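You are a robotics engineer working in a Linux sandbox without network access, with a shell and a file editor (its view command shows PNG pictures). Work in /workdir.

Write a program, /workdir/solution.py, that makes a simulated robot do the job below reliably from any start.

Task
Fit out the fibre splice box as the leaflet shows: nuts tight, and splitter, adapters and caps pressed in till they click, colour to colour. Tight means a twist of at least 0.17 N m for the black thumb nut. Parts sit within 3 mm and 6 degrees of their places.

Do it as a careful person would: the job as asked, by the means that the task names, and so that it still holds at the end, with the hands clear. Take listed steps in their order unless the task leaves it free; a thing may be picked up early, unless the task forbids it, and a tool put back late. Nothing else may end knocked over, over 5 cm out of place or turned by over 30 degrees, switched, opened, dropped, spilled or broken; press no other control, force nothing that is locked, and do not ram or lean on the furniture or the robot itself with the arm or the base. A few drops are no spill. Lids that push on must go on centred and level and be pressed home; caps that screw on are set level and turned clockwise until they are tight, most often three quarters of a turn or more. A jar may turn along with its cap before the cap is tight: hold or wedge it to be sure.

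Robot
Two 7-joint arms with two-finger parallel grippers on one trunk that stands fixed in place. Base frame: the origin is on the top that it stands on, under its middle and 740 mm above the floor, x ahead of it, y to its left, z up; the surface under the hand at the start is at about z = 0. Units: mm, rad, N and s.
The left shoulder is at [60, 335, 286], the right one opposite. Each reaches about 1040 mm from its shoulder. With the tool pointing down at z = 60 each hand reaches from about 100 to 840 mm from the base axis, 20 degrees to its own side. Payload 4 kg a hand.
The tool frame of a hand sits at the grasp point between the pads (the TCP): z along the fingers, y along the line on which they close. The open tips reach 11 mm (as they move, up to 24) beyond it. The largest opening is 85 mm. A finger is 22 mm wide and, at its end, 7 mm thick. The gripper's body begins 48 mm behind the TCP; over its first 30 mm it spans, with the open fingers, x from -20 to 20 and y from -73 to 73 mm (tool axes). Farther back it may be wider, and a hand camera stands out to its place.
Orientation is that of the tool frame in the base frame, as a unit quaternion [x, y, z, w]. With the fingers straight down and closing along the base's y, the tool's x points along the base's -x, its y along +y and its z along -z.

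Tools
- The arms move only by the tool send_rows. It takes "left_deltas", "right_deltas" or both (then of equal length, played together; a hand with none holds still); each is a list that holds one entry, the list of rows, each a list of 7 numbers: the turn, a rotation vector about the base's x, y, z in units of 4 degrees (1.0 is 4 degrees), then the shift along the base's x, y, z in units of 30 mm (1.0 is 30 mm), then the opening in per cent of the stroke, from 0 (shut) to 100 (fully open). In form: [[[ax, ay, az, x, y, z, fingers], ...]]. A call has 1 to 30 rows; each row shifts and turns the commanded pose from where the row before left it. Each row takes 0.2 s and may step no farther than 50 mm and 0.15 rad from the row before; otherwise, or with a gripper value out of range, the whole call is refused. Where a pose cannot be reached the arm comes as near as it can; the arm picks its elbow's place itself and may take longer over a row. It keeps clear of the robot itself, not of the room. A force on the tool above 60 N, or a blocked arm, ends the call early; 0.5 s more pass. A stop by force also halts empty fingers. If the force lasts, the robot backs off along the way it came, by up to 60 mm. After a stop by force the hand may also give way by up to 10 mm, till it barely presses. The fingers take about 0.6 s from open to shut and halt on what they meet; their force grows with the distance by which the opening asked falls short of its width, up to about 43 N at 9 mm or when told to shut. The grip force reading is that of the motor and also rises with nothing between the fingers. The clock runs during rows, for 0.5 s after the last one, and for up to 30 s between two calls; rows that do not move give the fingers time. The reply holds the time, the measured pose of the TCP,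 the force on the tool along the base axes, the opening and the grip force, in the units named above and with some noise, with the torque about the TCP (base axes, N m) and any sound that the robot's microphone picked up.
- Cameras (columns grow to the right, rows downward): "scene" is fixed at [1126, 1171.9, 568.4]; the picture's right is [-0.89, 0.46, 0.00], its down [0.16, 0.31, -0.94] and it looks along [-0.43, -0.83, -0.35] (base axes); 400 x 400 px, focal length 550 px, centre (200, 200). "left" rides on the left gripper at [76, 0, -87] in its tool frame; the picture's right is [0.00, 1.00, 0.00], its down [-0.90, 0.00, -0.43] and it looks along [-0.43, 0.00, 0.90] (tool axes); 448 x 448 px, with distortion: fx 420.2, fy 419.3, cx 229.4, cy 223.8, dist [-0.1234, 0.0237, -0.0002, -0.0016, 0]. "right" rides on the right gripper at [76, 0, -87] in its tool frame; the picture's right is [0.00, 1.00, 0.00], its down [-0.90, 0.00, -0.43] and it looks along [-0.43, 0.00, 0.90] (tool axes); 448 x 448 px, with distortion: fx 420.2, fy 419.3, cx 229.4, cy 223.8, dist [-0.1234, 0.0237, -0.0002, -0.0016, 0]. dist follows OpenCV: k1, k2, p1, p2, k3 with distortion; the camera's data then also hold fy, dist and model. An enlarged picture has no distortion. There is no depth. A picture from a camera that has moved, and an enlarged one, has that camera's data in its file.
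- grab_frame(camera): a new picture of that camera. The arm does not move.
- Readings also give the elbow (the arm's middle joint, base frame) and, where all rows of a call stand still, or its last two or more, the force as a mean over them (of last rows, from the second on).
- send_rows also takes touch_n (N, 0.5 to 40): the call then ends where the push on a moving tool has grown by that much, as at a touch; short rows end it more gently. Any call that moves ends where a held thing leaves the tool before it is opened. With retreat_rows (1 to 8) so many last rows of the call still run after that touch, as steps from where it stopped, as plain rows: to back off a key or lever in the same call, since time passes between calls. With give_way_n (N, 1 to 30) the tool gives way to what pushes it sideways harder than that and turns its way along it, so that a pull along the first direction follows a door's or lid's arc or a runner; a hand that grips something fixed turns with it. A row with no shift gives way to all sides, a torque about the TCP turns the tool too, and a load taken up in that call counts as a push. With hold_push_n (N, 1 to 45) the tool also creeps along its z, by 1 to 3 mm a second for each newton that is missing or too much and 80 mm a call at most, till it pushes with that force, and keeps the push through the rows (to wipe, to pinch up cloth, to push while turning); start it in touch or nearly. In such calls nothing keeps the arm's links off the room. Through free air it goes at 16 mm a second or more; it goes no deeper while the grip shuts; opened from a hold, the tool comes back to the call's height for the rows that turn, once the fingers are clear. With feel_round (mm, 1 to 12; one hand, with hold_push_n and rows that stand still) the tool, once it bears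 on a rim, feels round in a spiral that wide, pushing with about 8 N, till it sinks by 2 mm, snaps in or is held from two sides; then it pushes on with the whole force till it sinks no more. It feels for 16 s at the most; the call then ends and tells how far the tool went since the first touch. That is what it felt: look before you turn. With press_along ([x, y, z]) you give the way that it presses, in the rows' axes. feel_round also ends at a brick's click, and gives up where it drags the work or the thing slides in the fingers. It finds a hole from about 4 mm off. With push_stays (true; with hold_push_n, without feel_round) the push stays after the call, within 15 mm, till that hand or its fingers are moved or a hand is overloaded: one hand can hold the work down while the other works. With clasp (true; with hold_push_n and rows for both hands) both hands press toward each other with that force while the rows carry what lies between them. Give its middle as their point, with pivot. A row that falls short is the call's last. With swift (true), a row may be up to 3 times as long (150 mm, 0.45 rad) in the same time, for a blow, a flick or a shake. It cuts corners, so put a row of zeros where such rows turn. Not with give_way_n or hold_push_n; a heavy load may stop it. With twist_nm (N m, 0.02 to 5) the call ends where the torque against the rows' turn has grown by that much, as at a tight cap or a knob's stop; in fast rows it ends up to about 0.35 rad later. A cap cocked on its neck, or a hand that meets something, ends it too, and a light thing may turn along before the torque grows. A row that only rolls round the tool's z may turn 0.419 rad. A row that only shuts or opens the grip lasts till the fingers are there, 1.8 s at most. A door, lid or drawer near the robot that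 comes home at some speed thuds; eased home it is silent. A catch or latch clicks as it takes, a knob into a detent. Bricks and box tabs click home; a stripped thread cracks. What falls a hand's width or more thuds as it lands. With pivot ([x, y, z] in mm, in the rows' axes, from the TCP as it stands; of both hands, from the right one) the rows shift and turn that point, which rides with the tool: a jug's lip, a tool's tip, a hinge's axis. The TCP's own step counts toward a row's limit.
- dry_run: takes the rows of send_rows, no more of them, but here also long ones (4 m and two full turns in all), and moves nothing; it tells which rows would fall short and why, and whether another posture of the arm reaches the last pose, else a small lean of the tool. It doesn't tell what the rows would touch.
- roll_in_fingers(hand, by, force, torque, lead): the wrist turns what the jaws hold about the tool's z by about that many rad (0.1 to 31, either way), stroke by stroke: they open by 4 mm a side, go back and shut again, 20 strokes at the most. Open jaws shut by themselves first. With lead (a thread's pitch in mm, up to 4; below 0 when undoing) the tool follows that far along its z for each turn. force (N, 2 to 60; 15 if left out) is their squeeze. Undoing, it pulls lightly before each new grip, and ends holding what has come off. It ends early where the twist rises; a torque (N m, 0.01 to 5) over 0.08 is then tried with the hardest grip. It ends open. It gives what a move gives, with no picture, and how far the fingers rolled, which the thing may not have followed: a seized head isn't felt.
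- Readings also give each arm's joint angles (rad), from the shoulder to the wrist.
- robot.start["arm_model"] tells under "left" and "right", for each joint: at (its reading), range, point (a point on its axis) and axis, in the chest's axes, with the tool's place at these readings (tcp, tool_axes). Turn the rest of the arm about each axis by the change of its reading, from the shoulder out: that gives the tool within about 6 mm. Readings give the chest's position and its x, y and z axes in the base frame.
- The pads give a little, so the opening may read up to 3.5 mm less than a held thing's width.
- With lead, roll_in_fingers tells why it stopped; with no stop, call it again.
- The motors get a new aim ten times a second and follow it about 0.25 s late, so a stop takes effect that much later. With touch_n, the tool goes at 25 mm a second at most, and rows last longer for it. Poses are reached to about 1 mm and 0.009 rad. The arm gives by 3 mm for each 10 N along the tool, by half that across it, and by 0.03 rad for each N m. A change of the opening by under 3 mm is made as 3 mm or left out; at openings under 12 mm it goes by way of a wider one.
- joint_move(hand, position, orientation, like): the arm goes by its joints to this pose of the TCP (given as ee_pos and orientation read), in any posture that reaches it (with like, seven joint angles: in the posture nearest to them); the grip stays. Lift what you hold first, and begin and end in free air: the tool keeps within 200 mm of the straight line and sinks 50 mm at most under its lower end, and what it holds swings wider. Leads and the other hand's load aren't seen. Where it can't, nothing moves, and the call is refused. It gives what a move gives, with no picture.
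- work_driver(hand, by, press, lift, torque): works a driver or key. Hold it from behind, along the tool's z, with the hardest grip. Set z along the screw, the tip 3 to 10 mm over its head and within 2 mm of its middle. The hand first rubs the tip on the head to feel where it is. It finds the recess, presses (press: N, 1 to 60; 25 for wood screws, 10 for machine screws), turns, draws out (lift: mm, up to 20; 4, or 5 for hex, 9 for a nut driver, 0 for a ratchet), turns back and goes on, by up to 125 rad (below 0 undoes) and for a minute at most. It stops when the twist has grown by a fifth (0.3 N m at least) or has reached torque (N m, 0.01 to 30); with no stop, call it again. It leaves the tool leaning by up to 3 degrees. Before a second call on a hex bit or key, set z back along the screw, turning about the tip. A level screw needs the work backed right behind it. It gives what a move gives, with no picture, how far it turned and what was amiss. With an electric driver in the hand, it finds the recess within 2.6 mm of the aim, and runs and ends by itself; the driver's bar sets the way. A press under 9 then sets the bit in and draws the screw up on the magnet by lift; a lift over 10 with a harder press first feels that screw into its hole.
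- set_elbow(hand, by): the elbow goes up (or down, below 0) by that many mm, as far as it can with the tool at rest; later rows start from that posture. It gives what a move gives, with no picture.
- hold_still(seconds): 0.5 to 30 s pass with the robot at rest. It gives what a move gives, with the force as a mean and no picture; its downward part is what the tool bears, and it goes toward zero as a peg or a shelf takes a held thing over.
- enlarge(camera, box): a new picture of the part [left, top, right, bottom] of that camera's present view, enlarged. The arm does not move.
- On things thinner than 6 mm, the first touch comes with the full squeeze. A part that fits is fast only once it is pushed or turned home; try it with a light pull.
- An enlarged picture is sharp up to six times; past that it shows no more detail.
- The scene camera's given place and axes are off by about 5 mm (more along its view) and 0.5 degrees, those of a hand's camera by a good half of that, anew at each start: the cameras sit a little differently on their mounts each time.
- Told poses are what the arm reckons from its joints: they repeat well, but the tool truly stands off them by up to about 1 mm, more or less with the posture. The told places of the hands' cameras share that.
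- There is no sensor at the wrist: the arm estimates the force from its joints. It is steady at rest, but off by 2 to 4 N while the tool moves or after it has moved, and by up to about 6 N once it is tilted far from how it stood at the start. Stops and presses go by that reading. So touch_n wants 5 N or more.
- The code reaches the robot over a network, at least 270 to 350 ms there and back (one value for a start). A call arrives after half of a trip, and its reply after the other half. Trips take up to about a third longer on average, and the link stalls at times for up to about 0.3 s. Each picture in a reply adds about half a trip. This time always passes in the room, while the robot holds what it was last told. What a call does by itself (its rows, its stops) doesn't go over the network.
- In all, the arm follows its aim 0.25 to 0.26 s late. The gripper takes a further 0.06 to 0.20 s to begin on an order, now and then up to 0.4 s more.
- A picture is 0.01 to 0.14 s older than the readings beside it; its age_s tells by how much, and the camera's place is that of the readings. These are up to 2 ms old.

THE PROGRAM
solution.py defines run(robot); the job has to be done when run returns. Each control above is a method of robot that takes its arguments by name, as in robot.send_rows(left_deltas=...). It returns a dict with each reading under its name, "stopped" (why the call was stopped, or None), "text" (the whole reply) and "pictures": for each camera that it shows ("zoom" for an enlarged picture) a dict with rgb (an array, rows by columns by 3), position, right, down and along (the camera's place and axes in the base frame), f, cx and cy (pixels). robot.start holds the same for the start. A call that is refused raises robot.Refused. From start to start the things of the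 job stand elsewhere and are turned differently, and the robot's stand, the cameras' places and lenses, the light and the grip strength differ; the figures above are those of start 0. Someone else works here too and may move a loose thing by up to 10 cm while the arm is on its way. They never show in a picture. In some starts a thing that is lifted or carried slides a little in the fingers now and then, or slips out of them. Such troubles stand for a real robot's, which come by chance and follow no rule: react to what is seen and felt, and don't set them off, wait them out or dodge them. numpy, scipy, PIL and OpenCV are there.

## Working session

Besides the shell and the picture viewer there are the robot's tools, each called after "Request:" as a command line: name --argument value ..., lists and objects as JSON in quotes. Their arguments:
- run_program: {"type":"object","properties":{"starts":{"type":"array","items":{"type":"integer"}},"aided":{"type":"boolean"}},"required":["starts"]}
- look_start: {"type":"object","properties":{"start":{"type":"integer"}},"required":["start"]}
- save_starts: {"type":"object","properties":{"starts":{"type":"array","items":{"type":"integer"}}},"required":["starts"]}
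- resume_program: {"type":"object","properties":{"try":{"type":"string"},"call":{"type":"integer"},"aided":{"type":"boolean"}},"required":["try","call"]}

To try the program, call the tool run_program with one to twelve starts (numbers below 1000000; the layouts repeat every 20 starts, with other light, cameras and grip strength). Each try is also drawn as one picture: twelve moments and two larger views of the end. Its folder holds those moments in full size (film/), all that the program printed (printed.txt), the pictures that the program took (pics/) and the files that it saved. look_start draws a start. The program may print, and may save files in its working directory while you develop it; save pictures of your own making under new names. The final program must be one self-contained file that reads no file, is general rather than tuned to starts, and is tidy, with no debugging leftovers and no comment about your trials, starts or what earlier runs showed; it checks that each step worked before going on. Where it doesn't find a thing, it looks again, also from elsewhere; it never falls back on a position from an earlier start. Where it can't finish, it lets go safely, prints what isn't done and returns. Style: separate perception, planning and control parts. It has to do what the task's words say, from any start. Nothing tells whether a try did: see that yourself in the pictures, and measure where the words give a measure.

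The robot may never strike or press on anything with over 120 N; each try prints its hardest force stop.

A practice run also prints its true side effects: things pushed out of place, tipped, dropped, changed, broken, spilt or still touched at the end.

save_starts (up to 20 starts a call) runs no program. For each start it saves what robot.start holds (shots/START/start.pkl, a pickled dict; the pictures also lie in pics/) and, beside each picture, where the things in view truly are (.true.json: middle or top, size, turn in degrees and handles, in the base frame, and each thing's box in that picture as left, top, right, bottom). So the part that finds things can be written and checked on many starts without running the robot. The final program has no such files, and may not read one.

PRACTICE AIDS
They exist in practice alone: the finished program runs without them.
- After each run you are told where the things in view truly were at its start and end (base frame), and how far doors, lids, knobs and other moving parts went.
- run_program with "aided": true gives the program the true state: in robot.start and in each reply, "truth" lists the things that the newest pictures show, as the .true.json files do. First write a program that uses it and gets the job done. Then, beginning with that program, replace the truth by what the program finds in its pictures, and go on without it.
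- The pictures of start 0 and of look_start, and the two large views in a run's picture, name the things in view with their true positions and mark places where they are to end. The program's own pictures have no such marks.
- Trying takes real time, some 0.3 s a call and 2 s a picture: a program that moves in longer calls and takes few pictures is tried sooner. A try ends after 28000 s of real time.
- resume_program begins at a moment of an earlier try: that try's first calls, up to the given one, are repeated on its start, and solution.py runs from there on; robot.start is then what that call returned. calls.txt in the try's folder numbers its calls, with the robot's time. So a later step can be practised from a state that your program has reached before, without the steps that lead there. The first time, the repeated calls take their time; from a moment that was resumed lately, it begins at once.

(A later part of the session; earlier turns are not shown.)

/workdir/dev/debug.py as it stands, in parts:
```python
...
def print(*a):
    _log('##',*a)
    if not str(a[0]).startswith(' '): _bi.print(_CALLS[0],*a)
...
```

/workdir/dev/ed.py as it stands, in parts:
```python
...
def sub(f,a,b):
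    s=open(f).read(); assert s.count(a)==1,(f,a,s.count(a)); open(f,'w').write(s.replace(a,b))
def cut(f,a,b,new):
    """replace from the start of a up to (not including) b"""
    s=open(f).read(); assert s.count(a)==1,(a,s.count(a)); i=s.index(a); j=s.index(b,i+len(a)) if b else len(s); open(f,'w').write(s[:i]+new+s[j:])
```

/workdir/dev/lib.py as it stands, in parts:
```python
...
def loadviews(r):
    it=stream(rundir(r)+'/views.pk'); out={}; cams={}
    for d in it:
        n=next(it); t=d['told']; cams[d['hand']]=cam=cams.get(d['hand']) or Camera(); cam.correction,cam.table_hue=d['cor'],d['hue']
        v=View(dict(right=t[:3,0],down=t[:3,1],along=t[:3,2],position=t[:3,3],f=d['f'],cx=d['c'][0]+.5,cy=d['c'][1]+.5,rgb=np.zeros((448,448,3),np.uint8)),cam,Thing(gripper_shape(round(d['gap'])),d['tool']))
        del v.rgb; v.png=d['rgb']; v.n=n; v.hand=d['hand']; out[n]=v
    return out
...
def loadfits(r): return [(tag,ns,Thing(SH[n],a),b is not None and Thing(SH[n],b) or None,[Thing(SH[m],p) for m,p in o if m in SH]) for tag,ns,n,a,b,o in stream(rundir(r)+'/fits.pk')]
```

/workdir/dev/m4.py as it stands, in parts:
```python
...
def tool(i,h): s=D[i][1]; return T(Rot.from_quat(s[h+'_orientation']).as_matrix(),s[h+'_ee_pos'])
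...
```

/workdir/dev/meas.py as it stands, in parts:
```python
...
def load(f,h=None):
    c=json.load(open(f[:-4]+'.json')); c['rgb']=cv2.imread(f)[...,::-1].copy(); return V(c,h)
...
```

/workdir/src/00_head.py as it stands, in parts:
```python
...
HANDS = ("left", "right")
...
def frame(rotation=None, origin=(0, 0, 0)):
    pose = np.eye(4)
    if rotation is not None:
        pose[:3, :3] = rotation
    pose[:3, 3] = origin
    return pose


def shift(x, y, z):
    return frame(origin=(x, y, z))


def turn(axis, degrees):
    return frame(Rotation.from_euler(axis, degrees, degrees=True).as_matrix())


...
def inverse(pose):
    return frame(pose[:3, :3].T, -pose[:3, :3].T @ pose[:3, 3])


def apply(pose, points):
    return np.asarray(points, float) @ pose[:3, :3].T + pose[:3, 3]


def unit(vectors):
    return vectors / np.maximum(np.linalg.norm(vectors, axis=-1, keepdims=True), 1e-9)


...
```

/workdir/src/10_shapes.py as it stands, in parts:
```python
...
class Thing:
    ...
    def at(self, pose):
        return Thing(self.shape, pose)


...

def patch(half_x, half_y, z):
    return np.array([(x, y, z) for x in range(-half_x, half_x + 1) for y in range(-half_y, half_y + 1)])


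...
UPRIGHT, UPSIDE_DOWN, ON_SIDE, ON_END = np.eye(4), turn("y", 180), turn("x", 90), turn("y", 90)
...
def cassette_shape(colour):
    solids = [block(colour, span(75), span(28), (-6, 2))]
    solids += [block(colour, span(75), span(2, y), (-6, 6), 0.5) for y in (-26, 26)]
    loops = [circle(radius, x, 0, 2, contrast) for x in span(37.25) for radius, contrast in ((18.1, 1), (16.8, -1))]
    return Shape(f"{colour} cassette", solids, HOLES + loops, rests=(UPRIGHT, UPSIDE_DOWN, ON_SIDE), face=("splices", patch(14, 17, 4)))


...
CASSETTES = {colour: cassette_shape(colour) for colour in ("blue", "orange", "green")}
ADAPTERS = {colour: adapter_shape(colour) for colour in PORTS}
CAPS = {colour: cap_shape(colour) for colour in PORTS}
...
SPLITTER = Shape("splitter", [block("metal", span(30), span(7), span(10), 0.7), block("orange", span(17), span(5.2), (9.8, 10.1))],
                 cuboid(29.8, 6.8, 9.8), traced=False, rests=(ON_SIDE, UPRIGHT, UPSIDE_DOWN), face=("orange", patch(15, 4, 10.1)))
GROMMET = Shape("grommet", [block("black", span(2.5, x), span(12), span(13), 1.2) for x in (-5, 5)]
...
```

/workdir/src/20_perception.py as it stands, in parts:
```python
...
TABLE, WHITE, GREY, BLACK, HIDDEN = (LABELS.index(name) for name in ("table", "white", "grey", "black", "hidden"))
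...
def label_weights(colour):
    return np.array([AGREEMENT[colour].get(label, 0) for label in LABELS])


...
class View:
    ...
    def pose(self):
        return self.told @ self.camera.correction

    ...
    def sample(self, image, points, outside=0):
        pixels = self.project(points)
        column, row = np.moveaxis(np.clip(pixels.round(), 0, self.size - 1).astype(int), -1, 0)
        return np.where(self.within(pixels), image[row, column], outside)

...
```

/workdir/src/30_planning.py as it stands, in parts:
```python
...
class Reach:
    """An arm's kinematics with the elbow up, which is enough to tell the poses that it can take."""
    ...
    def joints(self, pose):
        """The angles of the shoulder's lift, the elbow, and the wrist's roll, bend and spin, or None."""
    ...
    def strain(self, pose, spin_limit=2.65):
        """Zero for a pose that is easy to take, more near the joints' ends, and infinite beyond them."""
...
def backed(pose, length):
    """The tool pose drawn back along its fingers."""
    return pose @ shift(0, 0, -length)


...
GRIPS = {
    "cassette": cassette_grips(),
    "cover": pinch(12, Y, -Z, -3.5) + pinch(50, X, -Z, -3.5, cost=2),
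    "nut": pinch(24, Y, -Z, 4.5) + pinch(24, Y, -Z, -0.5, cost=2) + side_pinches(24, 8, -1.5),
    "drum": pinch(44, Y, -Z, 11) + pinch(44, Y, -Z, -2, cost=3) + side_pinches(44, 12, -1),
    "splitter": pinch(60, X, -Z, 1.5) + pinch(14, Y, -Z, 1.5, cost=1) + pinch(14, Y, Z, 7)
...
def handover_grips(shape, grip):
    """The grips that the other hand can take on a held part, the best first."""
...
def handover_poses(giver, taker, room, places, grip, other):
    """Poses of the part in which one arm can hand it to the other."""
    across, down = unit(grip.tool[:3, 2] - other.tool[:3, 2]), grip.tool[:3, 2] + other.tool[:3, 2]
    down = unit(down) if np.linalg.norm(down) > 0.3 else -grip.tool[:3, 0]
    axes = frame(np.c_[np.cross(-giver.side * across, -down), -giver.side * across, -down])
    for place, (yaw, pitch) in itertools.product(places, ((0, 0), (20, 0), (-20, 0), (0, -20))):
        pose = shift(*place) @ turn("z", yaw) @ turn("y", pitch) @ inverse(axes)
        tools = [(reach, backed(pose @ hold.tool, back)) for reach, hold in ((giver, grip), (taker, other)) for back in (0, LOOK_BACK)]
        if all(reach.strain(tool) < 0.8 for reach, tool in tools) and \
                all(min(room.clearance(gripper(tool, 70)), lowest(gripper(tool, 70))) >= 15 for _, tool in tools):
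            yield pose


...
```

```bash
cd /workdir && cat dev/debug.py dev/lib.py dev/t4.py dev/build.sh dev/lg.sh dev/show.py dev/ed.py; ls dev runs
```

```text
# ---- dev only ----
import pickle as _pk, time as _tm, traceback as _tb, builtins as _bi
_LOG=open('log.txt','w'); _CALLS=[0]
np.set_printoptions(precision=2,suppress=True,linewidth=200)
def _log(*a): _bi.print(*a,file=_LOG,flush=True)
def print(*a):
    _log('##',*a)
    if not str(a[0]).startswith(' '): _bi.print(_CALLS[0],*a)
def _ps(p): return f'({p[0,3]:.1f},{p[1,3]:.1f},{p[2,3]:.1f} y{heading(p[:3,0]):.1f} z{p[:3,2].round(2)})'
_TRUE=[]
def _true(t):
    if not _TRUE: return ''
    T=_TRUE[0]; T=T['things'] if isinstance(T,dict) else T
    w=t.shape.name.split()
    return [('TRUE',x['centre'],x['yaw'],x.get('tilt')) for x in T if all(a in x['name'] for a in w) and np.linalg.norm(np.subtract(x['centre'],t.pose[:3,3]))<150]
class _Proxy:
    def __init__(s,r): s._r=r; s.start=r.start; s.Refused=r.Refused
    def __getattr__(s,name):
        def f(**k):
            _CALLS[0]+=1
            r=getattr(s._r,name)(**k)
            if 'truth' in r: _TRUE[:]=[r['truth']]
            if name=='enlarge': return r
            if name=='dry_run':
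                if 'every row' not in r['text']: _log(_CALLS[0],'dry',r['text'])
                return r
            if name=='roll_in_fingers' and 'fingers rolled' not in r: _log('KEYS',list(r)); r['fingers rolled']=float(r['text'].split('fingers rolled:')[1].split()[0])
            h=k.get('hand') or ('left' if 'left_deltas' in k else 'right')
            extra=[l for l in r['text'].split('\n') if not l.startswith(('left_','right_','chest','clock','truth')) and 'joints allow' not in l]
            n=len(k[h+'_deltas'][0]) if h+'_deltas' in k else name
            _log(_CALLS[0],f"{r['clock']:.0f}s",h[0],n,{a:b for a,b in k.items() if 'deltas' not in a and a!='hand'} or '',r[h+'_ee_pos'],'F',r[h+'_wrist_force'],'gap',r[h+'_finger_gap'],r[h+'_grip_force'],*extra)
            return r
        return f
_send=Arm.send
def _send2(self,poses,*a,**k):
    r=_send(self,poses,*a,**k); e=untwist(self.pose@inverse(poses[-1])); _log('      err',(self.pose-poses[-1])[:3,3].round(1),np.degrees(e[3:]).round(1)); return r
Arm.send=_send2
_look=Arm.look
def _look2(self,points=None):
    v=_look(self,points); v.n=_CALLS[0]
    _pk.dump(dict(rgb=cv2.imencode('.jpg',v.rgb.astype(np.uint8),[cv2.IMWRITE_JPEG_QUALITY,98,cv2.IMWRITE_JPEG_SAMPLING_FACTOR,cv2.IMWRITE_JPEG_SAMPLING_FACTOR_444])[1],told=v.told,f=v.focal,c=v.centre,cor=v.camera.correction,hue=v.camera.table_hue,tool=v.gripper.pose,gap=self.grip.width-1 if self.grip else self.gap,hand=self.hand),_VF); _pk.dump(v.n,_VF); _VF.flush()
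    return v
_VF=open('views.pk','wb'); Arm.look=_look2
_FF=open('fits.pk','wb')
def _wrap(name,show):
    g=globals()[name]
    def f(*a,**k):
        r=g(*a,**k); show(r,*a,**k); return r
    globals()[name]=f
def _rec(tag,views,before,after,others=()):
    _pk.dump((tag,[v.n for v in views],before.shape.name,before.pose,after.pose if after else None,[(t.shape.name,t.pose) for t in others]),_FF); _FF.flush()
def _d(a,b,axes):
    e=untwist(inverse(frame(axes,a.pose[:3,3]))@b.pose@inverse(a.pose)@frame(axes,a.pose[:3,3])); return f'{e[:3].round(1)} {np.degrees(e[3:]).round(1)}'
def _s1(r,views,place,shapes,known,*a): _log('   recognise',[v.n for v in views],shapes[0].name,place.round(1),r and r.shape.name,r and _ps(r.pose)); _rec('rec',views,Thing(shapes[0],shift(*place)),r,known)
def _s2(r,v,t,tool,*a): _log('   held',v.n,r and _d(t,r,tool[:3,:3]),r and f'moved {distance(t.pose,r.pose):.1f} {angle_between(t.pose[:3,2],r.pose[:3,2]):.1f}',r and _ps(r.pose),_true(t)); _rec('held',[v],t,r)
def _s3(r,*a): _log('   stock',[v.n for v in a[0]],len(r),[(t.shape.name,t.pose[:3,3].round().tolist()) for t in r]); _pk.dump([(t.shape.name,t.pose) for t in list(r)+list(a[3])],open(f'stock{_CALLS[0]}.pk','wb'))
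_wrap('recognise',_s1); _wrap('fit_held',_s2); _wrap('take_stock',_s3)
_wrap('learn_mount',lambda r,c,*a:_log('   camera',untwist(c.correction)*[1,1,1,57.3,57.3,57.3],r and _ps(r.pose)))
_fit=fit
def fit(views,thing,*a,**k):
    r=_fit(views,thing,*a,**k); who=_tb.extract_stack(limit=2)[0].name
    if who=='<genexpr>': who=_tb.extract_stack(limit=3)[0].name+'*'
    if who in('measure_box','hand_over','fit_held','fit_held*','is_on_seat'):
        _log('     fit',who,views[0].n,_d(thing,r[0],np.eye(3)),f'support {r[1]:.2f}',f'like {likeness(views[0],r[0]):.2f}' if who[0] in 'hi' else '')
        if who[:3]!='fit': _rec(who,views,thing,r[0],k.get('others',()))
    return r
_run=run
def run(robot):
    t=_tm.time()
    try: _run(_Proxy(robot))
    except Exception: _log(_tb.format_exc()); _bi.print(_tb.format_exc()[-600:])
    _log('real',round(_tm.time()-t),'cpu',round(_tm.process_time()))
_put=Job.put
def _put2(self,arm,step):
    _put(self,arm,step); print('  DONE',step.shape.name,round(float(arm.readings['clock'])))
Job.put=_put2
import glob,json,pickle,time,sys
for _f in sorted(glob.glob('/workdir/src/*.py')): exec(compile(open(_f).read(),_f,'exec'))
np.set_printoptions(precision=2,suppress=True,linewidth=200)
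def truth(s):
    d={}
    for f in glob.glob(f'/workdir/shots/{s%20}/pics/*.true.json'):
        for t in json.load(open(f))['things']: d[(t['name'],tuple(t['centre']))]=t
    return list(d.values())
MOUNT={h:frame(np.array([[0,1,0],[-0.9022,0,-0.4313],[-0.4313,0,0.9022]]).T,p) for h,p in (('left',(75.6,0.05,-86.05)),('right',(76.05,-1.2,-86.15)))}
def mkview(c,h,cam,gap=85):
    v=View(c,cam,None); v.gripper=Thing(gripper_shape(gap),v.told@inverse(MOUNT[h])); v.h=h; return v
def draw(v,things,k=1,others=()):
    o=cv2.resize(v.rgb.astype(np.uint8),None,fx=k,fy=k,interpolation=cv2.INTER_CUBIC)
    for t in things:
        if t is None: continue
        for u in v.project(outline(v,t,others)[0]): cv2.circle(o,tuple(np.round(((u+0.5)*k-0.5)*8).astype(int)),6,(255,0,255),-1,cv2.LINE_AA,3)
    return o
PAL=np.array([(200,170,110),(255,255,255),(128,128,128),(0,0,0),(0,0,255),(0,200,0),(255,0,0),(255,255,0),(255,128,0),(90,0,90)],np.uint8)
def save(ims,cols,sc=1,f='/workdir/pics/z.png'):
    ims=[cv2.resize(i,None,fx=sc,fy=sc,interpolation=cv2.INTER_AREA) for i in ims]
    h=max(i.shape[0] for i in ims); w=max(i.shape[1] for i in ims)
    W=np.zeros((h*((len(ims)+cols-1)//cols),w*cols,3),np.uint8)
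    for k,i in enumerate(ims): W[h*(k//cols):h*(k//cols)+i.shape[0],w*(k%cols):w*(k%cols)+i.shape[1]]=i
    cv2.imwrite(f,W[...,::-1])
def ps(p): return f'({p[0,3]:.1f},{p[1,3]:.1f},{p[2,3]:.1f} y{heading(p[:3,0]):.1f} z{p[:3,2].round(2)})'
ALL=[*CASSETTES.values(),COVER,NUT,NUT,DRUM,SPLITTER,GROMMET,GROMMET,*ADAPTERS.values(),*CAPS.values()]
SH={x.name:x for x in ALL+[BOX,BOARD,RACK]}
def rundir(r): return sorted(glob.glob(f'/workdir/runs/{r}*'))[0]
def stream(f):
    with open(f,'rb') as F:
        while 1:
            try: yield pickle.load(F)
            except Exception: return
def loadviews(r):
    it=stream(rundir(r)+'/views.pk'); out={}; cams={}
    for d in it:
        n=next(it); t=d['told']; cams[d['hand']]=cam=cams.get(d['hand']) or Camera(); cam.correction,cam.table_hue=d['cor'],d['hue']
        v=View(dict(right=t[:3,0],down=t[:3,1],along=t[:3,2],position=t[:3,3],f=d['f'],cx=d['c'][0]+.5,cy=d['c'][1]+.5,rgb=np.zeros((448,448,3),np.uint8)),cam,Thing(gripper_shape(round(d['gap'])),d['tool']))
        del v.rgb; v.png=d['rgb']; v.n=n; v.hand=d['hand']; out[n]=v
    return out
View.rgb=cached_property(lambda s:cv2.imdecode(s.png,1).astype(np.float32)); View.rgb.__set_name__(View,'rgb')
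def loadfits(r): return [(tag,ns,Thing(SH[n],a),b is not None and Thing(SH[n],b) or None,[Thing(SH[m],p) for m,p in o if m in SH]) for tag,ns,n,a,b,o in stream(rundir(r)+'/fits.pk')]
from lib import *
# every shape in every rest: plan pick -> handover / set down until it can be placed
r='019_start28'; V=loadviews(r); sv=[v for n,v in V.items() if n<40][:10]; tm=TableMap(sv)
st=[Thing(SH[n],p) for n,p in pickle.load(open(glob.glob(rundir(r)+'/stock*.pk')[0],'rb'))]; start=pickle.load(open('../shots/8/start.pkl','rb'))
R={h:Reach(start,h) for h in HANDS}; box=[t for t in st if t.shape is BOX][0]; poses={h:fingers_down(460,400*R[h].side,300,90*R[h].side) for h in HANDS}
room=Room([t for t in st if t.shape in(BOX,BOARD,RACK)]); seen=set()
for step in leaflet():
    if step.shape.kind in seen: continue
    seen.add(step.shape.kind); seat=box.pose@step.seat
    for k,rest in enumerate(step.shape.rests):
        out=[]
        for place,yaw in (((520,300),20),((520,300),110),((500,-280),200),((640,-250),290)):
            t=Thing(step.shape,shift(*place,0)@turn('z',yaw)@resting(step.shape,rest)); d=''
            for it in range(4):
                pk=next(picks(t,seat,R,room,poses),None)
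                if pk is None: d+='nopick'; break
                h,g=pk.hand,pk.grip; d+=f'{h[0]}{g.width:.0f}'
                if next(placings(R[h],room,seat,t.shape,g),None): d+='!'; break
                oh=HANDS[1-HANDS.index(h)]; pl=free_places(tm,room,R[h])
                for hg in handover_grips(t.shape,g):
                    if next(handover_poses(R[h],R[oh],room,[p+(0,0,110) for p in pl[:40]]+[(480,0,200)],g,hg),None) is not None: h,g=oh,hg; d+=f'H{g.width:.0f}'; break
                if next(placings(R[h],room,seat,t.shape,g),None): d+='!'; break
                p=next(settings_down(R[h],room,free_places(tm,room,R[h]),t.shape,g),None)
                if p is None: d+='noroom'; break
                d+=f'D({lowest(gripper(p@g.tool,g.width)):.0f}) '; t=t.at(p)
            out.append(d)
        print(step.shape.kind,k,rest[2,:3].round(),out,flush=True)
#!/bin/bash
cd /workdir
if [ "$1" = final ]; then cat src/*.py > solution.py; else cat src/*.py dev/debug.py $1 > solution.py; fi
python3 -c "import ast;ast.parse(open('solution.py').read())" && wc -l solution.py
#!/bin/bash
# lg.sh RUN FROM TO : log lines between call numbers
f=$(ls -d /workdir/runs/$1* | head -1)/log.txt
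awk -v a=${2:-0} -v b=${3:-99999} '{ if ($1 ~ /^[0-9]+$/) n=$1; if (n>=a && n<=b) print }' $f | sed -e 's/the force on the tool changed by as much as was asked; the commanded pose now lies on the row.s line, as far along as the tool got/TOUCH/' -e "s/'press_along': \[0, 0, -1\]//" -e 's/ (right hand)//; s/ (left hand)//' | cut -c1-${W:-330}
from lib import *
r=sys.argv[1]; V=loadviews(r); F=loadfits(r); ims=[]
for n in map(int,sys.argv[4:]):
    t=[f[3] or f[2] for f in F if n in f[1]]; im=draw(V[n],t); cv2.putText(im,str(n),(2,14),0,0.5,(255,0,255)); ims.append(im)
save(ims,int(sys.argv[2]),float(sys.argv[3]))
P,L,C,S='/workdir/src/20_perception.py','/workdir/src/30_planning.py','/workdir/src/40_control.py','/workdir/src/10_shapes.py'
D='/workdir/dev/debug.py'
def sub(f,a,b):
    s=open(f).read(); assert s.count(a)==1,(f,a,s.count(a)); open(f,'w').write(s.replace(a,b))
def cut(f,a,b,new):
    """replace from the start of a up to (not including) b"""
    s=open(f).read(); assert s.count(a)==1,(a,s.count(a)); i=s.index(a); j=s.index(b,i+len(a)) if b else len(s); open(f,'w').write(s[:i]+new+s[j:])
dev:
a.py
b.py
build.sh
cal0.pkl
cal1.pkl
col.py
debug.py
ed.py
lg.sh
lib.py
m1.py
m2.py
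m3.py
m4.py
meas.py
mini.py
mont.py
show.py
sv.py
t1.py
t2.py
t3.py
t4.py
tmp_motion.py
x_pos.py
x_press.py
x_sub.py

runs:
002_start1
003_start0
004_start0
005_start0
006_start0
007_start0
008_start2
008_start5
009_start1
009_start10
009_start13
009_start14
009_start18
009_start19
009_start2
009_start5
009_start7
009_start9
010_start0
011_start0
012_start0
013_start0
014_start0
015_start0
015_start1
016_start0
017_start2
017_start3
017_start4
017_start5
017_start6
017_start7
018_start4
019_start21
019_start22
019_start23
019_start26
019_start27
019_start28
019_start31
019_start32
019_start35
019_start36
019_start37
019_start39
```

```bash
cd /workdir/dev && cat > t5.py <<'E'
from lib import *
for r in ('019_start22','019_start39','019_start37','019_start36','019_start28','019_start35'):
    V=loadviews(r); F=loadfits(r)
    for tag,ns,a,b,o in F:
        if b and b.shape.face and tag in('rec','held'):
            vs=[V[n] for n in ns]
            def ev(option):
                (colour, points), total = option.shape.face, 0
                for view in vs:
                    facing = unit(view.pose[:3, 3] - option.pose[:3, 3]) @ option.pose[:3, 2]
                    labels = view.sample(view.labels, apply(option.pose, points), HIDDEN)
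                    if facing > 0.08 and (labels != HIDDEN).sum() > 20:
                        total += facing * (label_weights(colour)[labels[labels != HIDDEN]].mean() - 0.2)
                return total
            print(r[-2:],tag,ns,b.shape.name,b.pose[:3,2].round(1),f'{ev(b):.2f} {ev(b.at(b.pose@UPSIDE_DOWN)):.2f}')
E
python3 t5.py | awk 'NR<=90'
```

```text
22 rec [68, 71] blue cassette [-0. -0.  1.] 0.57 0.00
22 held [78] blue cassette [0. 0. 1.] 0.27 0.00
22 held [82] blue cassette [ 0. -0.  1.] 0.26 0.00
22 rec [103, 106] orange cassette [-0. -0.  1.] 0.60 0.00
22 held [113] orange cassette [0. 0. 1.] 0.33 0.00
22 held [117] orange cassette [-0.  0.  1.] 0.27 0.00
22 rec [130, 133] green cassette [ 0.  0. -1.] 0.00 0.72
22 held [140] green cassette [ 0.  0. -1.] 0.00 0.45
22 held [147] green cassette [-0.3  0.9  0.1] 0.00 0.38
22 held [154] green cassette [-0.3  0.9  0.1] -0.18 0.00
22 held [160] green cassette [-0.  0.  1.] -0.18 0.00
22 held [183] green cassette [0. 0. 1.] -0.18 0.00
22 held [206] green cassette [-0. -0.  1.] -0.18 0.00
22 rec [237, 240] green cassette [ 0. -0. -1.] 0.00 -0.37
22 held [247] green cassette [ 0. -0. -1.] 0.00 -0.16
22 rec [259, 262] green cassette [-0. -0. -1.] 0.00 -0.36
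22 held [269] green cassette [ 0. -0. -1.] 0.00 -0.16
22 rec [281, 284] green cassette [ 0. -0. -1.] 0.00 -0.36
22 held [291] green cassette [ 0.  0. -1.] 0.00 -0.16
22 rec [303, 306] green cassette [ 0. -0. -1.] 0.00 -0.36
22 held [313] green cassette [ 0. -0. -1.] 0.00 -0.16
22 rec [349, 352] green cassette [ 0. -0. -1.] 0.00 -0.36
22 held [359] green cassette [ 0. -0. -1.] 0.00 -0.16
22 rec [371, 374] green cassette [ 0. -0. -1.] 0.00 -0.36
22 held [381] green cassette [-0.  0. -1.] 0.00 -0.16
22 rec [393, 396] green cassette [ 0. -0. -1.] 0.00 -0.36
22 held [403] green cassette [ 0. -0. -1.] 0.00 -0.16
22 rec [415, 418] green cassette [ 0. -0. -1.] 0.00 -0.36
22 held [425] green cassette [ 0.  0. -1.] 0.00 -0.16
22 rec [439, 442] green cassette [ 0. -0. -1.] 0.00 -0.36
22 held [449] green cassette [ 0. -0. -1.] 0.00 -0.16
22 rec [461, 464] green cassette [ 0. -0. -1.] 0.00 -0.36
22 held [471] green cassette [ 0. -0. -1.] 0.00 -0.16
22 rec [483, 486] green cassette [ 0. -0. -1.] 0.00 -0.36
22 held [493] green cassette [ 0. -0. -1.] 0.00 -0.16
22 rec [505, 508] green cassette [ 0. -0. -1.] 0.00 -0.36
22 held [515] green cassette [ 0. -0. -1.] 0.00 -0.16
22 rec [529, 532] green cassette [ 0. -0. -1.] 0.00 -0.36
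22 held [539] green cassette [ 0.  0. -1.] 0.00 -0.16
22 rec [551, 554] green cassette [ 0. -0. -1.] 0.00 -0.36
22 held [561] green cassette [ 0. -0. -1.] 0.00 -0.16
22 rec [573, 576] green cassette [ 0. -0. -1.] 0.00 -0.36
22 held [583] green cassette [ 0.  0. -1.] 0.00 -0.16
22 rec [595, 598] green cassette [ 0. -0. -1.] 0.00 -0.36
22 held [605] green cassette [ 0. -0. -1.] 0.00 -0.16
22 rec [653, 656] green cassette [ 0. -0. -1.] 0.00 -0.36
22 rec [675, 678] green cassette [ 0. -0. -1.] 0.00 -0.36
22 held [685] green cassette [ 0.  0. -1.] 0.00 -0.16
22 rec [697, 700] green cassette [ 0. -0. -1.] 0.00 -0.38
22 held [707] green cassette [ 0. -0. -1.] 0.00 -0.18
22 rec [719, 722] green cassette [ 0. -0. -1.] 0.00 -0.38
22 held [729] green cassette [ 0. -0. -1.] 0.00 -0.18
22 rec [741, 744] green cassette [ 0.  0. -1.] 0.00 -0.38
22 held [751] green cassette [ 0.  0. -1.] 0.00 -0.18
39 rec [68, 71] blue cassette [ 0.  0. -1.] 0.00 0.69
39 held [78] blue cassette [ 0.  0. -1.] 0.00 0.26
39 held [85] blue cassette [-0.3  0.9  0.2] 0.00 0.35
39 held [92] blue cassette [-0.3  0.9  0.2] -0.18 0.00
39 held [98] blue cassette [-0.  0.  1.] -0.18 0.00
39 held [121] blue cassette [0. 0. 1.] -0.18 0.00
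39 held [144] blue cassette [0. 0. 1.] -0.18 0.00
39 rec [175, 178] blue cassette [ 0.  0. -1.] 0.00 -0.37
39 held [185] blue cassette [ 0.  0. -1.] 0.00 -0.16
39 rec [197, 200] blue cassette [ 0.  0. -1.] 0.00 -0.37
39 held [207] blue cassette [ 0.  0. -1.] 0.00 -0.16
39 rec [219, 222] blue cassette [ 0.  0. -1.] 0.00 -0.37
39 held [229] blue cassette [ 0.  0. -1.] 0.00 -0.16
39 rec [241, 244] blue cassette [ 0.  0. -1.] 0.00 -0.37
39 held [251] blue cassette [ 0.  0. -1.] 0.00 -0.16
39 rec [287, 290] blue cassette [ 0.  0. -1.] 0.00 -0.36
39 held [297] blue cassette [ 0.  0. -1.] 0.00 -0.16
39 rec [309, 312] blue cassette [ 0.  0. -1.] 0.00 -0.37
39 held [319] blue cassette [ 0.  0. -1.] 0.00 -0.16
39 rec [331, 334] blue cassette [ 0.  0. -1.] 0.00 -0.37
39 held [341] blue cassette [ 0.  0. -1.] 0.00 -0.16
39 rec [353, 356] blue cassette [ 0.  0. -1.] 0.00 -0.37
39 held [363] blue cassette [ 0.  0. -1.] 0.00 -0.16
39 rec [377, 380] blue cassette [ 0.  0. -1.] 0.00 -0.37
39 held [387] blue cassette [ 0.  0. -1.] 0.00 -0.16
39 rec [399, 402] blue cassette [ 0.  0. -1.] 0.00 -0.37
39 held [409] blue cassette [ 0.  0. -1.] 0.00 -0.16
39 rec [421, 424] blue cassette [ 0.  0. -1.] 0.00 -0.37
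39 held [431] blue cassette [ 0.  0. -1.] 0.00 -0.16
39 rec [443, 446] blue cassette [ 0.  0. -1.] 0.00 -0.36
39 held [453] blue cassette [ 0.  0. -1.] 0.00 -0.16
39 rec [467, 470] blue cassette [ 0.  0. -1.] 0.00 -0.37
39 held [477] blue cassette [ 0.  0. -1.] 0.00 -0.16
39 rec [489, 492] blue cassette [ 0.  0. -1.] 0.00 -0.37
39 held [499] blue cassette [ 0.  0. -1.] 0.00 -0.16
39 rec [511, 514] blue cassette [ 0.  0. -1.] 0.00 -0.37
```

```bash
cd /workdir/dev && time python3 t4.py
```

```text
cassette 0 [0. 0. 1.] ['l56!', 'l56!', 'r56!', 'r56!']
cassette 1 [-0.  0. -1.] ['l56D(2) l56D(2) l56D(2) l56D(2) ', 'l56D(2) l56D(2) l56D(2) l56D(2) ', 'r56D(2) r56D(2) r56D(2) r56D(2) ', 'r56D(2) r56D(2) r56D(2) r56D(2) ']
cassette 2 [0. 1. 0.] ['nopick', 'nopick', 'nopick', 'nopick']
cover 0 [0. 0. 1.] ['l12!', 'l12!', 'r12!', 'r12!']
nut 0 [0. 0. 1.] ['l24!', 'l24!', 'r24!', 'r24!']
nut 1 [0. 1. 0.] ['l24H24!', 'l24H24!', 'r24H24!', 'r24H24!']
drum 0 [0. 0. 1.] ['l44!', 'l44!', 'r44!', 'r44!']
drum 1 [0. 1. 0.] ['l44H44!', 'l44H44!', 'r44H44!', 'r44H44!']
splitter 0 [0. 1. 0.] ['l20H60!', 'l20H60!', 'r20H60!', 'r20H60!']
splitter 1 [0. 0. 1.] ['l60!', 'l60!', 'r60!', 'r60!']
splitter 2 [-0.  0. -1.] ['l14D(3) l14D(3) l14D(3) l14D(3) ', 'l14D(3) l14D(3) l14D(3) l14D(3) ', 'r14D(3) r14D(3) r14D(3) r14D(3) ', 'r14D(3) r14D(3) r14D(3) r14D(3) ']
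grommet 0 [0. 0. 1.] ['l15!', 'l15!', 'r15!', 'r15!']
grommet 1 [-1.  0.  0.] ['l24H15!', 'l24H15!', 'r24H15!', 'r24H15!']
grommet 2 [0. 1. 0.] ['l15H15!', 'l15H15!', 'r15H15!', 'r15H15!']
adapter 0 [0. 1. 0.] ['l24H14!', 'l24H14!', 'r24H14!', 'r24H14!']
adapter 1 [0. 0. 1.] ['l14!', 'l14!', 'r14!', 'r14!']
adapter 2 [-0.  0. -1.] ['l16D(24) l16D(24) l16D(24) l16D(24) ', 'l16D(24) l16D(24) l16D(24) l16D(24) ', 'r16D(24) r16D(24) r16D(24) r16D(24) ', 'r16D(24) r16D(24) r16D(24) r16D(24) ']
cap 0 [0. 0. 1.] ['l21!', 'l21!', 'r21!', 'r21!']
cap 1 [0. 1. 0.] ['l21H21!', 'l21H21!', 'r21H21!', 'r21H21!']
real	0m49.506s
user	0m50.007s
sys	0m0.097s
```

```bash
cd /workdir/dev && cat > t6.py <<'E'
from lib import *
start=pickle.load(open('../shots/8/start.pkl','rb'))
R={h:Reach(start,h) for h in HANDS}
print(R['left'].shoulder,R['left'].upper,R['left'].fore,R['left'].hand)
for j in ('range','at'): print(j,start['arm_model']['left'][j])
for shape,k in ((CASSETTES['blue'],2),(SPLITTER,4),(ADAPTERS['red'],4),(CAPS['red'],4)):
    g=GRIPS[shape.kind][k]; print(shape.name,g.width,g.tool[:3,2],[(o.width,o.tool[:3,3].round(1),o.tool[:3,0]) for o in handover_grips(shape,g)])
for z in (110,200,300):
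  for x in (400,500,600):
    for y in (0,100):
        out=[]
        for roll in (0,90,-90,180):
            t=shift(x,y,z)@frame(np.c_[Z,np.cross(-Y,Z),-Y])@turn('z',roll)
            out.append([round(R['left'].strain(backed(t,b)),1) for b in (0,85)])
        print(x,y,z,out,np.round(R['left'].joints(t),2))
E
python3 t6.py
```

```text
[ 57.4 334.7 285.9] 420.81451971147567 314.36707842902376 309.50006462034867
range [[-3.05433, 3.05433], [-2.19911, 2.19911], [-3.05433, 3.05433], [0.03491, 2.53073], [-3.05433, 3.05433], [-2.04204, 2.04204], [-3.05433, 3.05433]]
at [-0.50161, 0.43005, -1.01229, 1.44618, 0.36477, 1.46468, 2.63405]
blue cassette 56 [0. 0. 1.] [(56, array([-30. ,   0. ,  15.9]), array([-1.,  0.,  0.])), (56, array([-30. ,   0. ,  15.9]), array([1., 0., 0.])), (56, array([30. ,  0. , 15.9]), array([-1.,  0.,  0.])), (56, array([30. ,  0. , 15.9]), array([1., 0., 0.]))]
splitter 14 [0. 0. 1.] [(60, array([ 0. ,  0. , 17.5]), array([0., 1., 0.])), (60, array([ 0. ,  0. , 17.5]), array([ 0., -1.,  0.]))]
red adapter 16 [0. 0. 1.] [(14, array([ 0. ,  0. , 31.4]), array([-1.,  0.,  0.])), (14, array([ 0. ,  0. , 31.4]), array([1., 0., 0.])), (14, array([ 0. ,  0. , 31.4]), array([-0., -1.,  0.])), (14, array([ 0. ,  0. , 31.4]), array([0., 1., 0.])), (24.5, array([ 0. ,  0. , 20.2]), array([-1.,  0.,  0.])), (24.5, array([ 0. ,  0. , 20.2]), array([1., 0., 0.])), (24.5, array([ 0. ,  0. , 20.2]), array([-0., -1.,  0.])), (24.5, array([ 0. ,  0. , 20.2]), array([0., 1., 0.]))]
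red cap 21 [0. 0. 1.] [(21, array([ 0. ,  0. , 18.9]), array([-0., -1.,  0.])), (21, array([ 0. ,  0. , 18.9]), array([0., 1., 0.])), (21, array([ 0. ,  0. , 24.9]), array([-1.,  0.,  0.])), (21, array([ 0. ,  0. , 24.9]), array([1., 0., 0.])), (21, array([ 0. ,  0. , 24.9]), array([-0., -1.,  0.])), (21, array([ 0. ,  0. , 24.9]), array([0., 1., 0.]))]
400 0 110 [[inf, inf], [0.0, 0.0], [0.0, 0.0], [0.0, 0.0]] [ 1.25  2.07 -1.64  1.58  0.18]
400 100 110 [[inf, inf], [0.0, 0.0], [0.0, 0.0], [0.0, 0.0]] [ 1.24  2.05 -1.36  1.54  0.15]
500 0 110 [[inf, inf], [0.0, 0.0], [0.0, 0.0], [0.0, 0.0]] [ 1.24  1.75 -1.63  1.56 -0.14]
500 100 110 [[inf, inf], [0.0, 0.0], [0.0, 0.0], [0.0, 0.0]] [ 1.25  1.74 -1.41  1.6  -0.16]
600 0 110 [[inf, inf], [0.0, 0.0], [0.0, 0.0], [0.0, 0.0]] [ 1.31  1.38 -1.61  1.55 -0.45]
600 100 110 [[inf, 1.0], [0.0, 0.0], [0.0, 0.0], [0.0, 0.0]] [ 1.32  1.36 -1.45  1.63 -0.46]
400 0 200 [[inf, inf], [0.0, 0.0], [0.0, 0.0], [0.0, 0.0]] [ 1.    2.18 -1.64  1.57  0.03]
400 100 200 [[inf, inf], [0.0, 0.0], [0.0, 0.0], [0.0, 0.0]] [ 1.    2.15 -1.36  1.57  0.01]
500 0 200 [[inf, inf], [0.0, 0.0], [0.0, 0.0], [0.0, 0.0]] [ 1.03  1.85 -1.63  1.56 -0.27]
500 100 200 [[inf, inf], [0.0, 0.0], [0.0, 0.0], [0.0, 0.0]] [ 1.03  1.83 -1.41  1.62 -0.28]
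600 0 200 [[0.9, 0.9], [0.1, 0.1], [0.0, 0.0], [0.0, 0.0]] [ 1.12  1.47 -1.61  1.55 -0.55]
600 100 200 [[0.9, 0.8], [0.1, 0.2], [0.0, 0.0], [0.0, 0.0]] [ 1.13  1.45 -1.45  1.64 -0.56]
400 0 300 [[inf, inf], [0.0, 0.0], [0.0, 0.0], [0.0, 0.0]] [ 0.71  2.21 -1.64  1.55 -0.23]
400 100 300 [[inf, inf], [0.0, 0.0], [0.0, 0.0], [0.0, 0.0]] [ 0.71  2.19 -1.36  1.62 -0.24]
500 0 300 [[inf, inf], [0.0, 0.0], [0.0, 0.0], [0.0, 0.0]] [ 0.8   1.87 -1.62  1.55 -0.47]
500 100 300 [[inf, 1.0], [0.0, 0.0], [0.0, 0.0], [0.0, 0.0]] [ 0.8   1.86 -1.42  1.65 -0.48]
600 0 300 [[0.6, 0.6], [0.4, 0.4], [0.0, 0.0], [0.0, 0.0]] [ 0.93  1.5  -1.61  1.54 -0.71]
600 100 300 [[0.6, 0.6], [0.4, 0.5], [0.0, 0.0], [0.0, 0.0]] [ 0.94  1.48 -1.47  1.66 -0.72]
```

```bash
cd /workdir/dev && cat > e.py <<'E'
from ed import *
cut(L,'''    down = unit(down) if np.linalg.norm(down) > 0.3''','''        tools = [(reach, backed''','''    opposed = np.linalg.norm(down) < 0.3
    down = -grip.tool[:3, 0] if opposed else unit(down)
    axes = frame(np.c_[np.cross(-giver.side * across, -down), -giver.side * across, -down])
    turns = [(0, pitch) for pitch in (90, -90, 45, -45)] if opposed else [(0, 0), (20, 0), (-20, 0), (0, -20)]
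    for place, (yaw, pitch) in itertools.product(places, turns):
        pose = shift(*place) @ shift(0, 0, 70 * opposed) @ turn("z", yaw) @ turn("y", pitch) @ inverse(axes)
''')
sub(S,"rests=(UPRIGHT, UPSIDE_DOWN, ON_SIDE), face=(\"splices\", patch(14, 17, 4))","rests=(UPRIGHT, UPSIDE_DOWN), face=(\"splices\", lattice(14, 17, 4))")
sub(S,"face=(\"orange\", patch(15, 4, 10.1))","face=(\"orange\", lattice(15, 4, 10.1))")
sub(S,"def patch(","def lattice(")
E
python3 e.py && python3 t4.py | egrep "cassette|splitter|adapter"; cd .. && dev/build.sh
```

```text
cassette 0 [0. 0. 1.] ['l56!', 'l56!', 'r56!', 'r56!']
cassette 1 [-0.  0. -1.] ['l56H56!', 'l56H56!', 'r56H56!', 'r56H56!']
splitter 0 [0. 1. 0.] ['l20H60!', 'l20H60!', 'r20H60!', 'r20H60!']
splitter 1 [0. 0. 1.] ['l60!', 'l60!', 'r60!', 'r60!']
splitter 2 [-0.  0. -1.] ['l14H60!', 'l14H60!', 'r14H60!', 'r14H60!']
adapter 0 [0. 1. 0.] ['l24H14!', 'l24H14!', 'r24H14!', 'r24H14!']
adapter 1 [0. 0. 1.] ['l14!', 'l14!', 'r14!', 'r14!']
adapter 2 [-0.  0. -1.] ['l16H14!', 'l16H14!', 'r16H14!', 'r16H14!']
1832 solution.py
```

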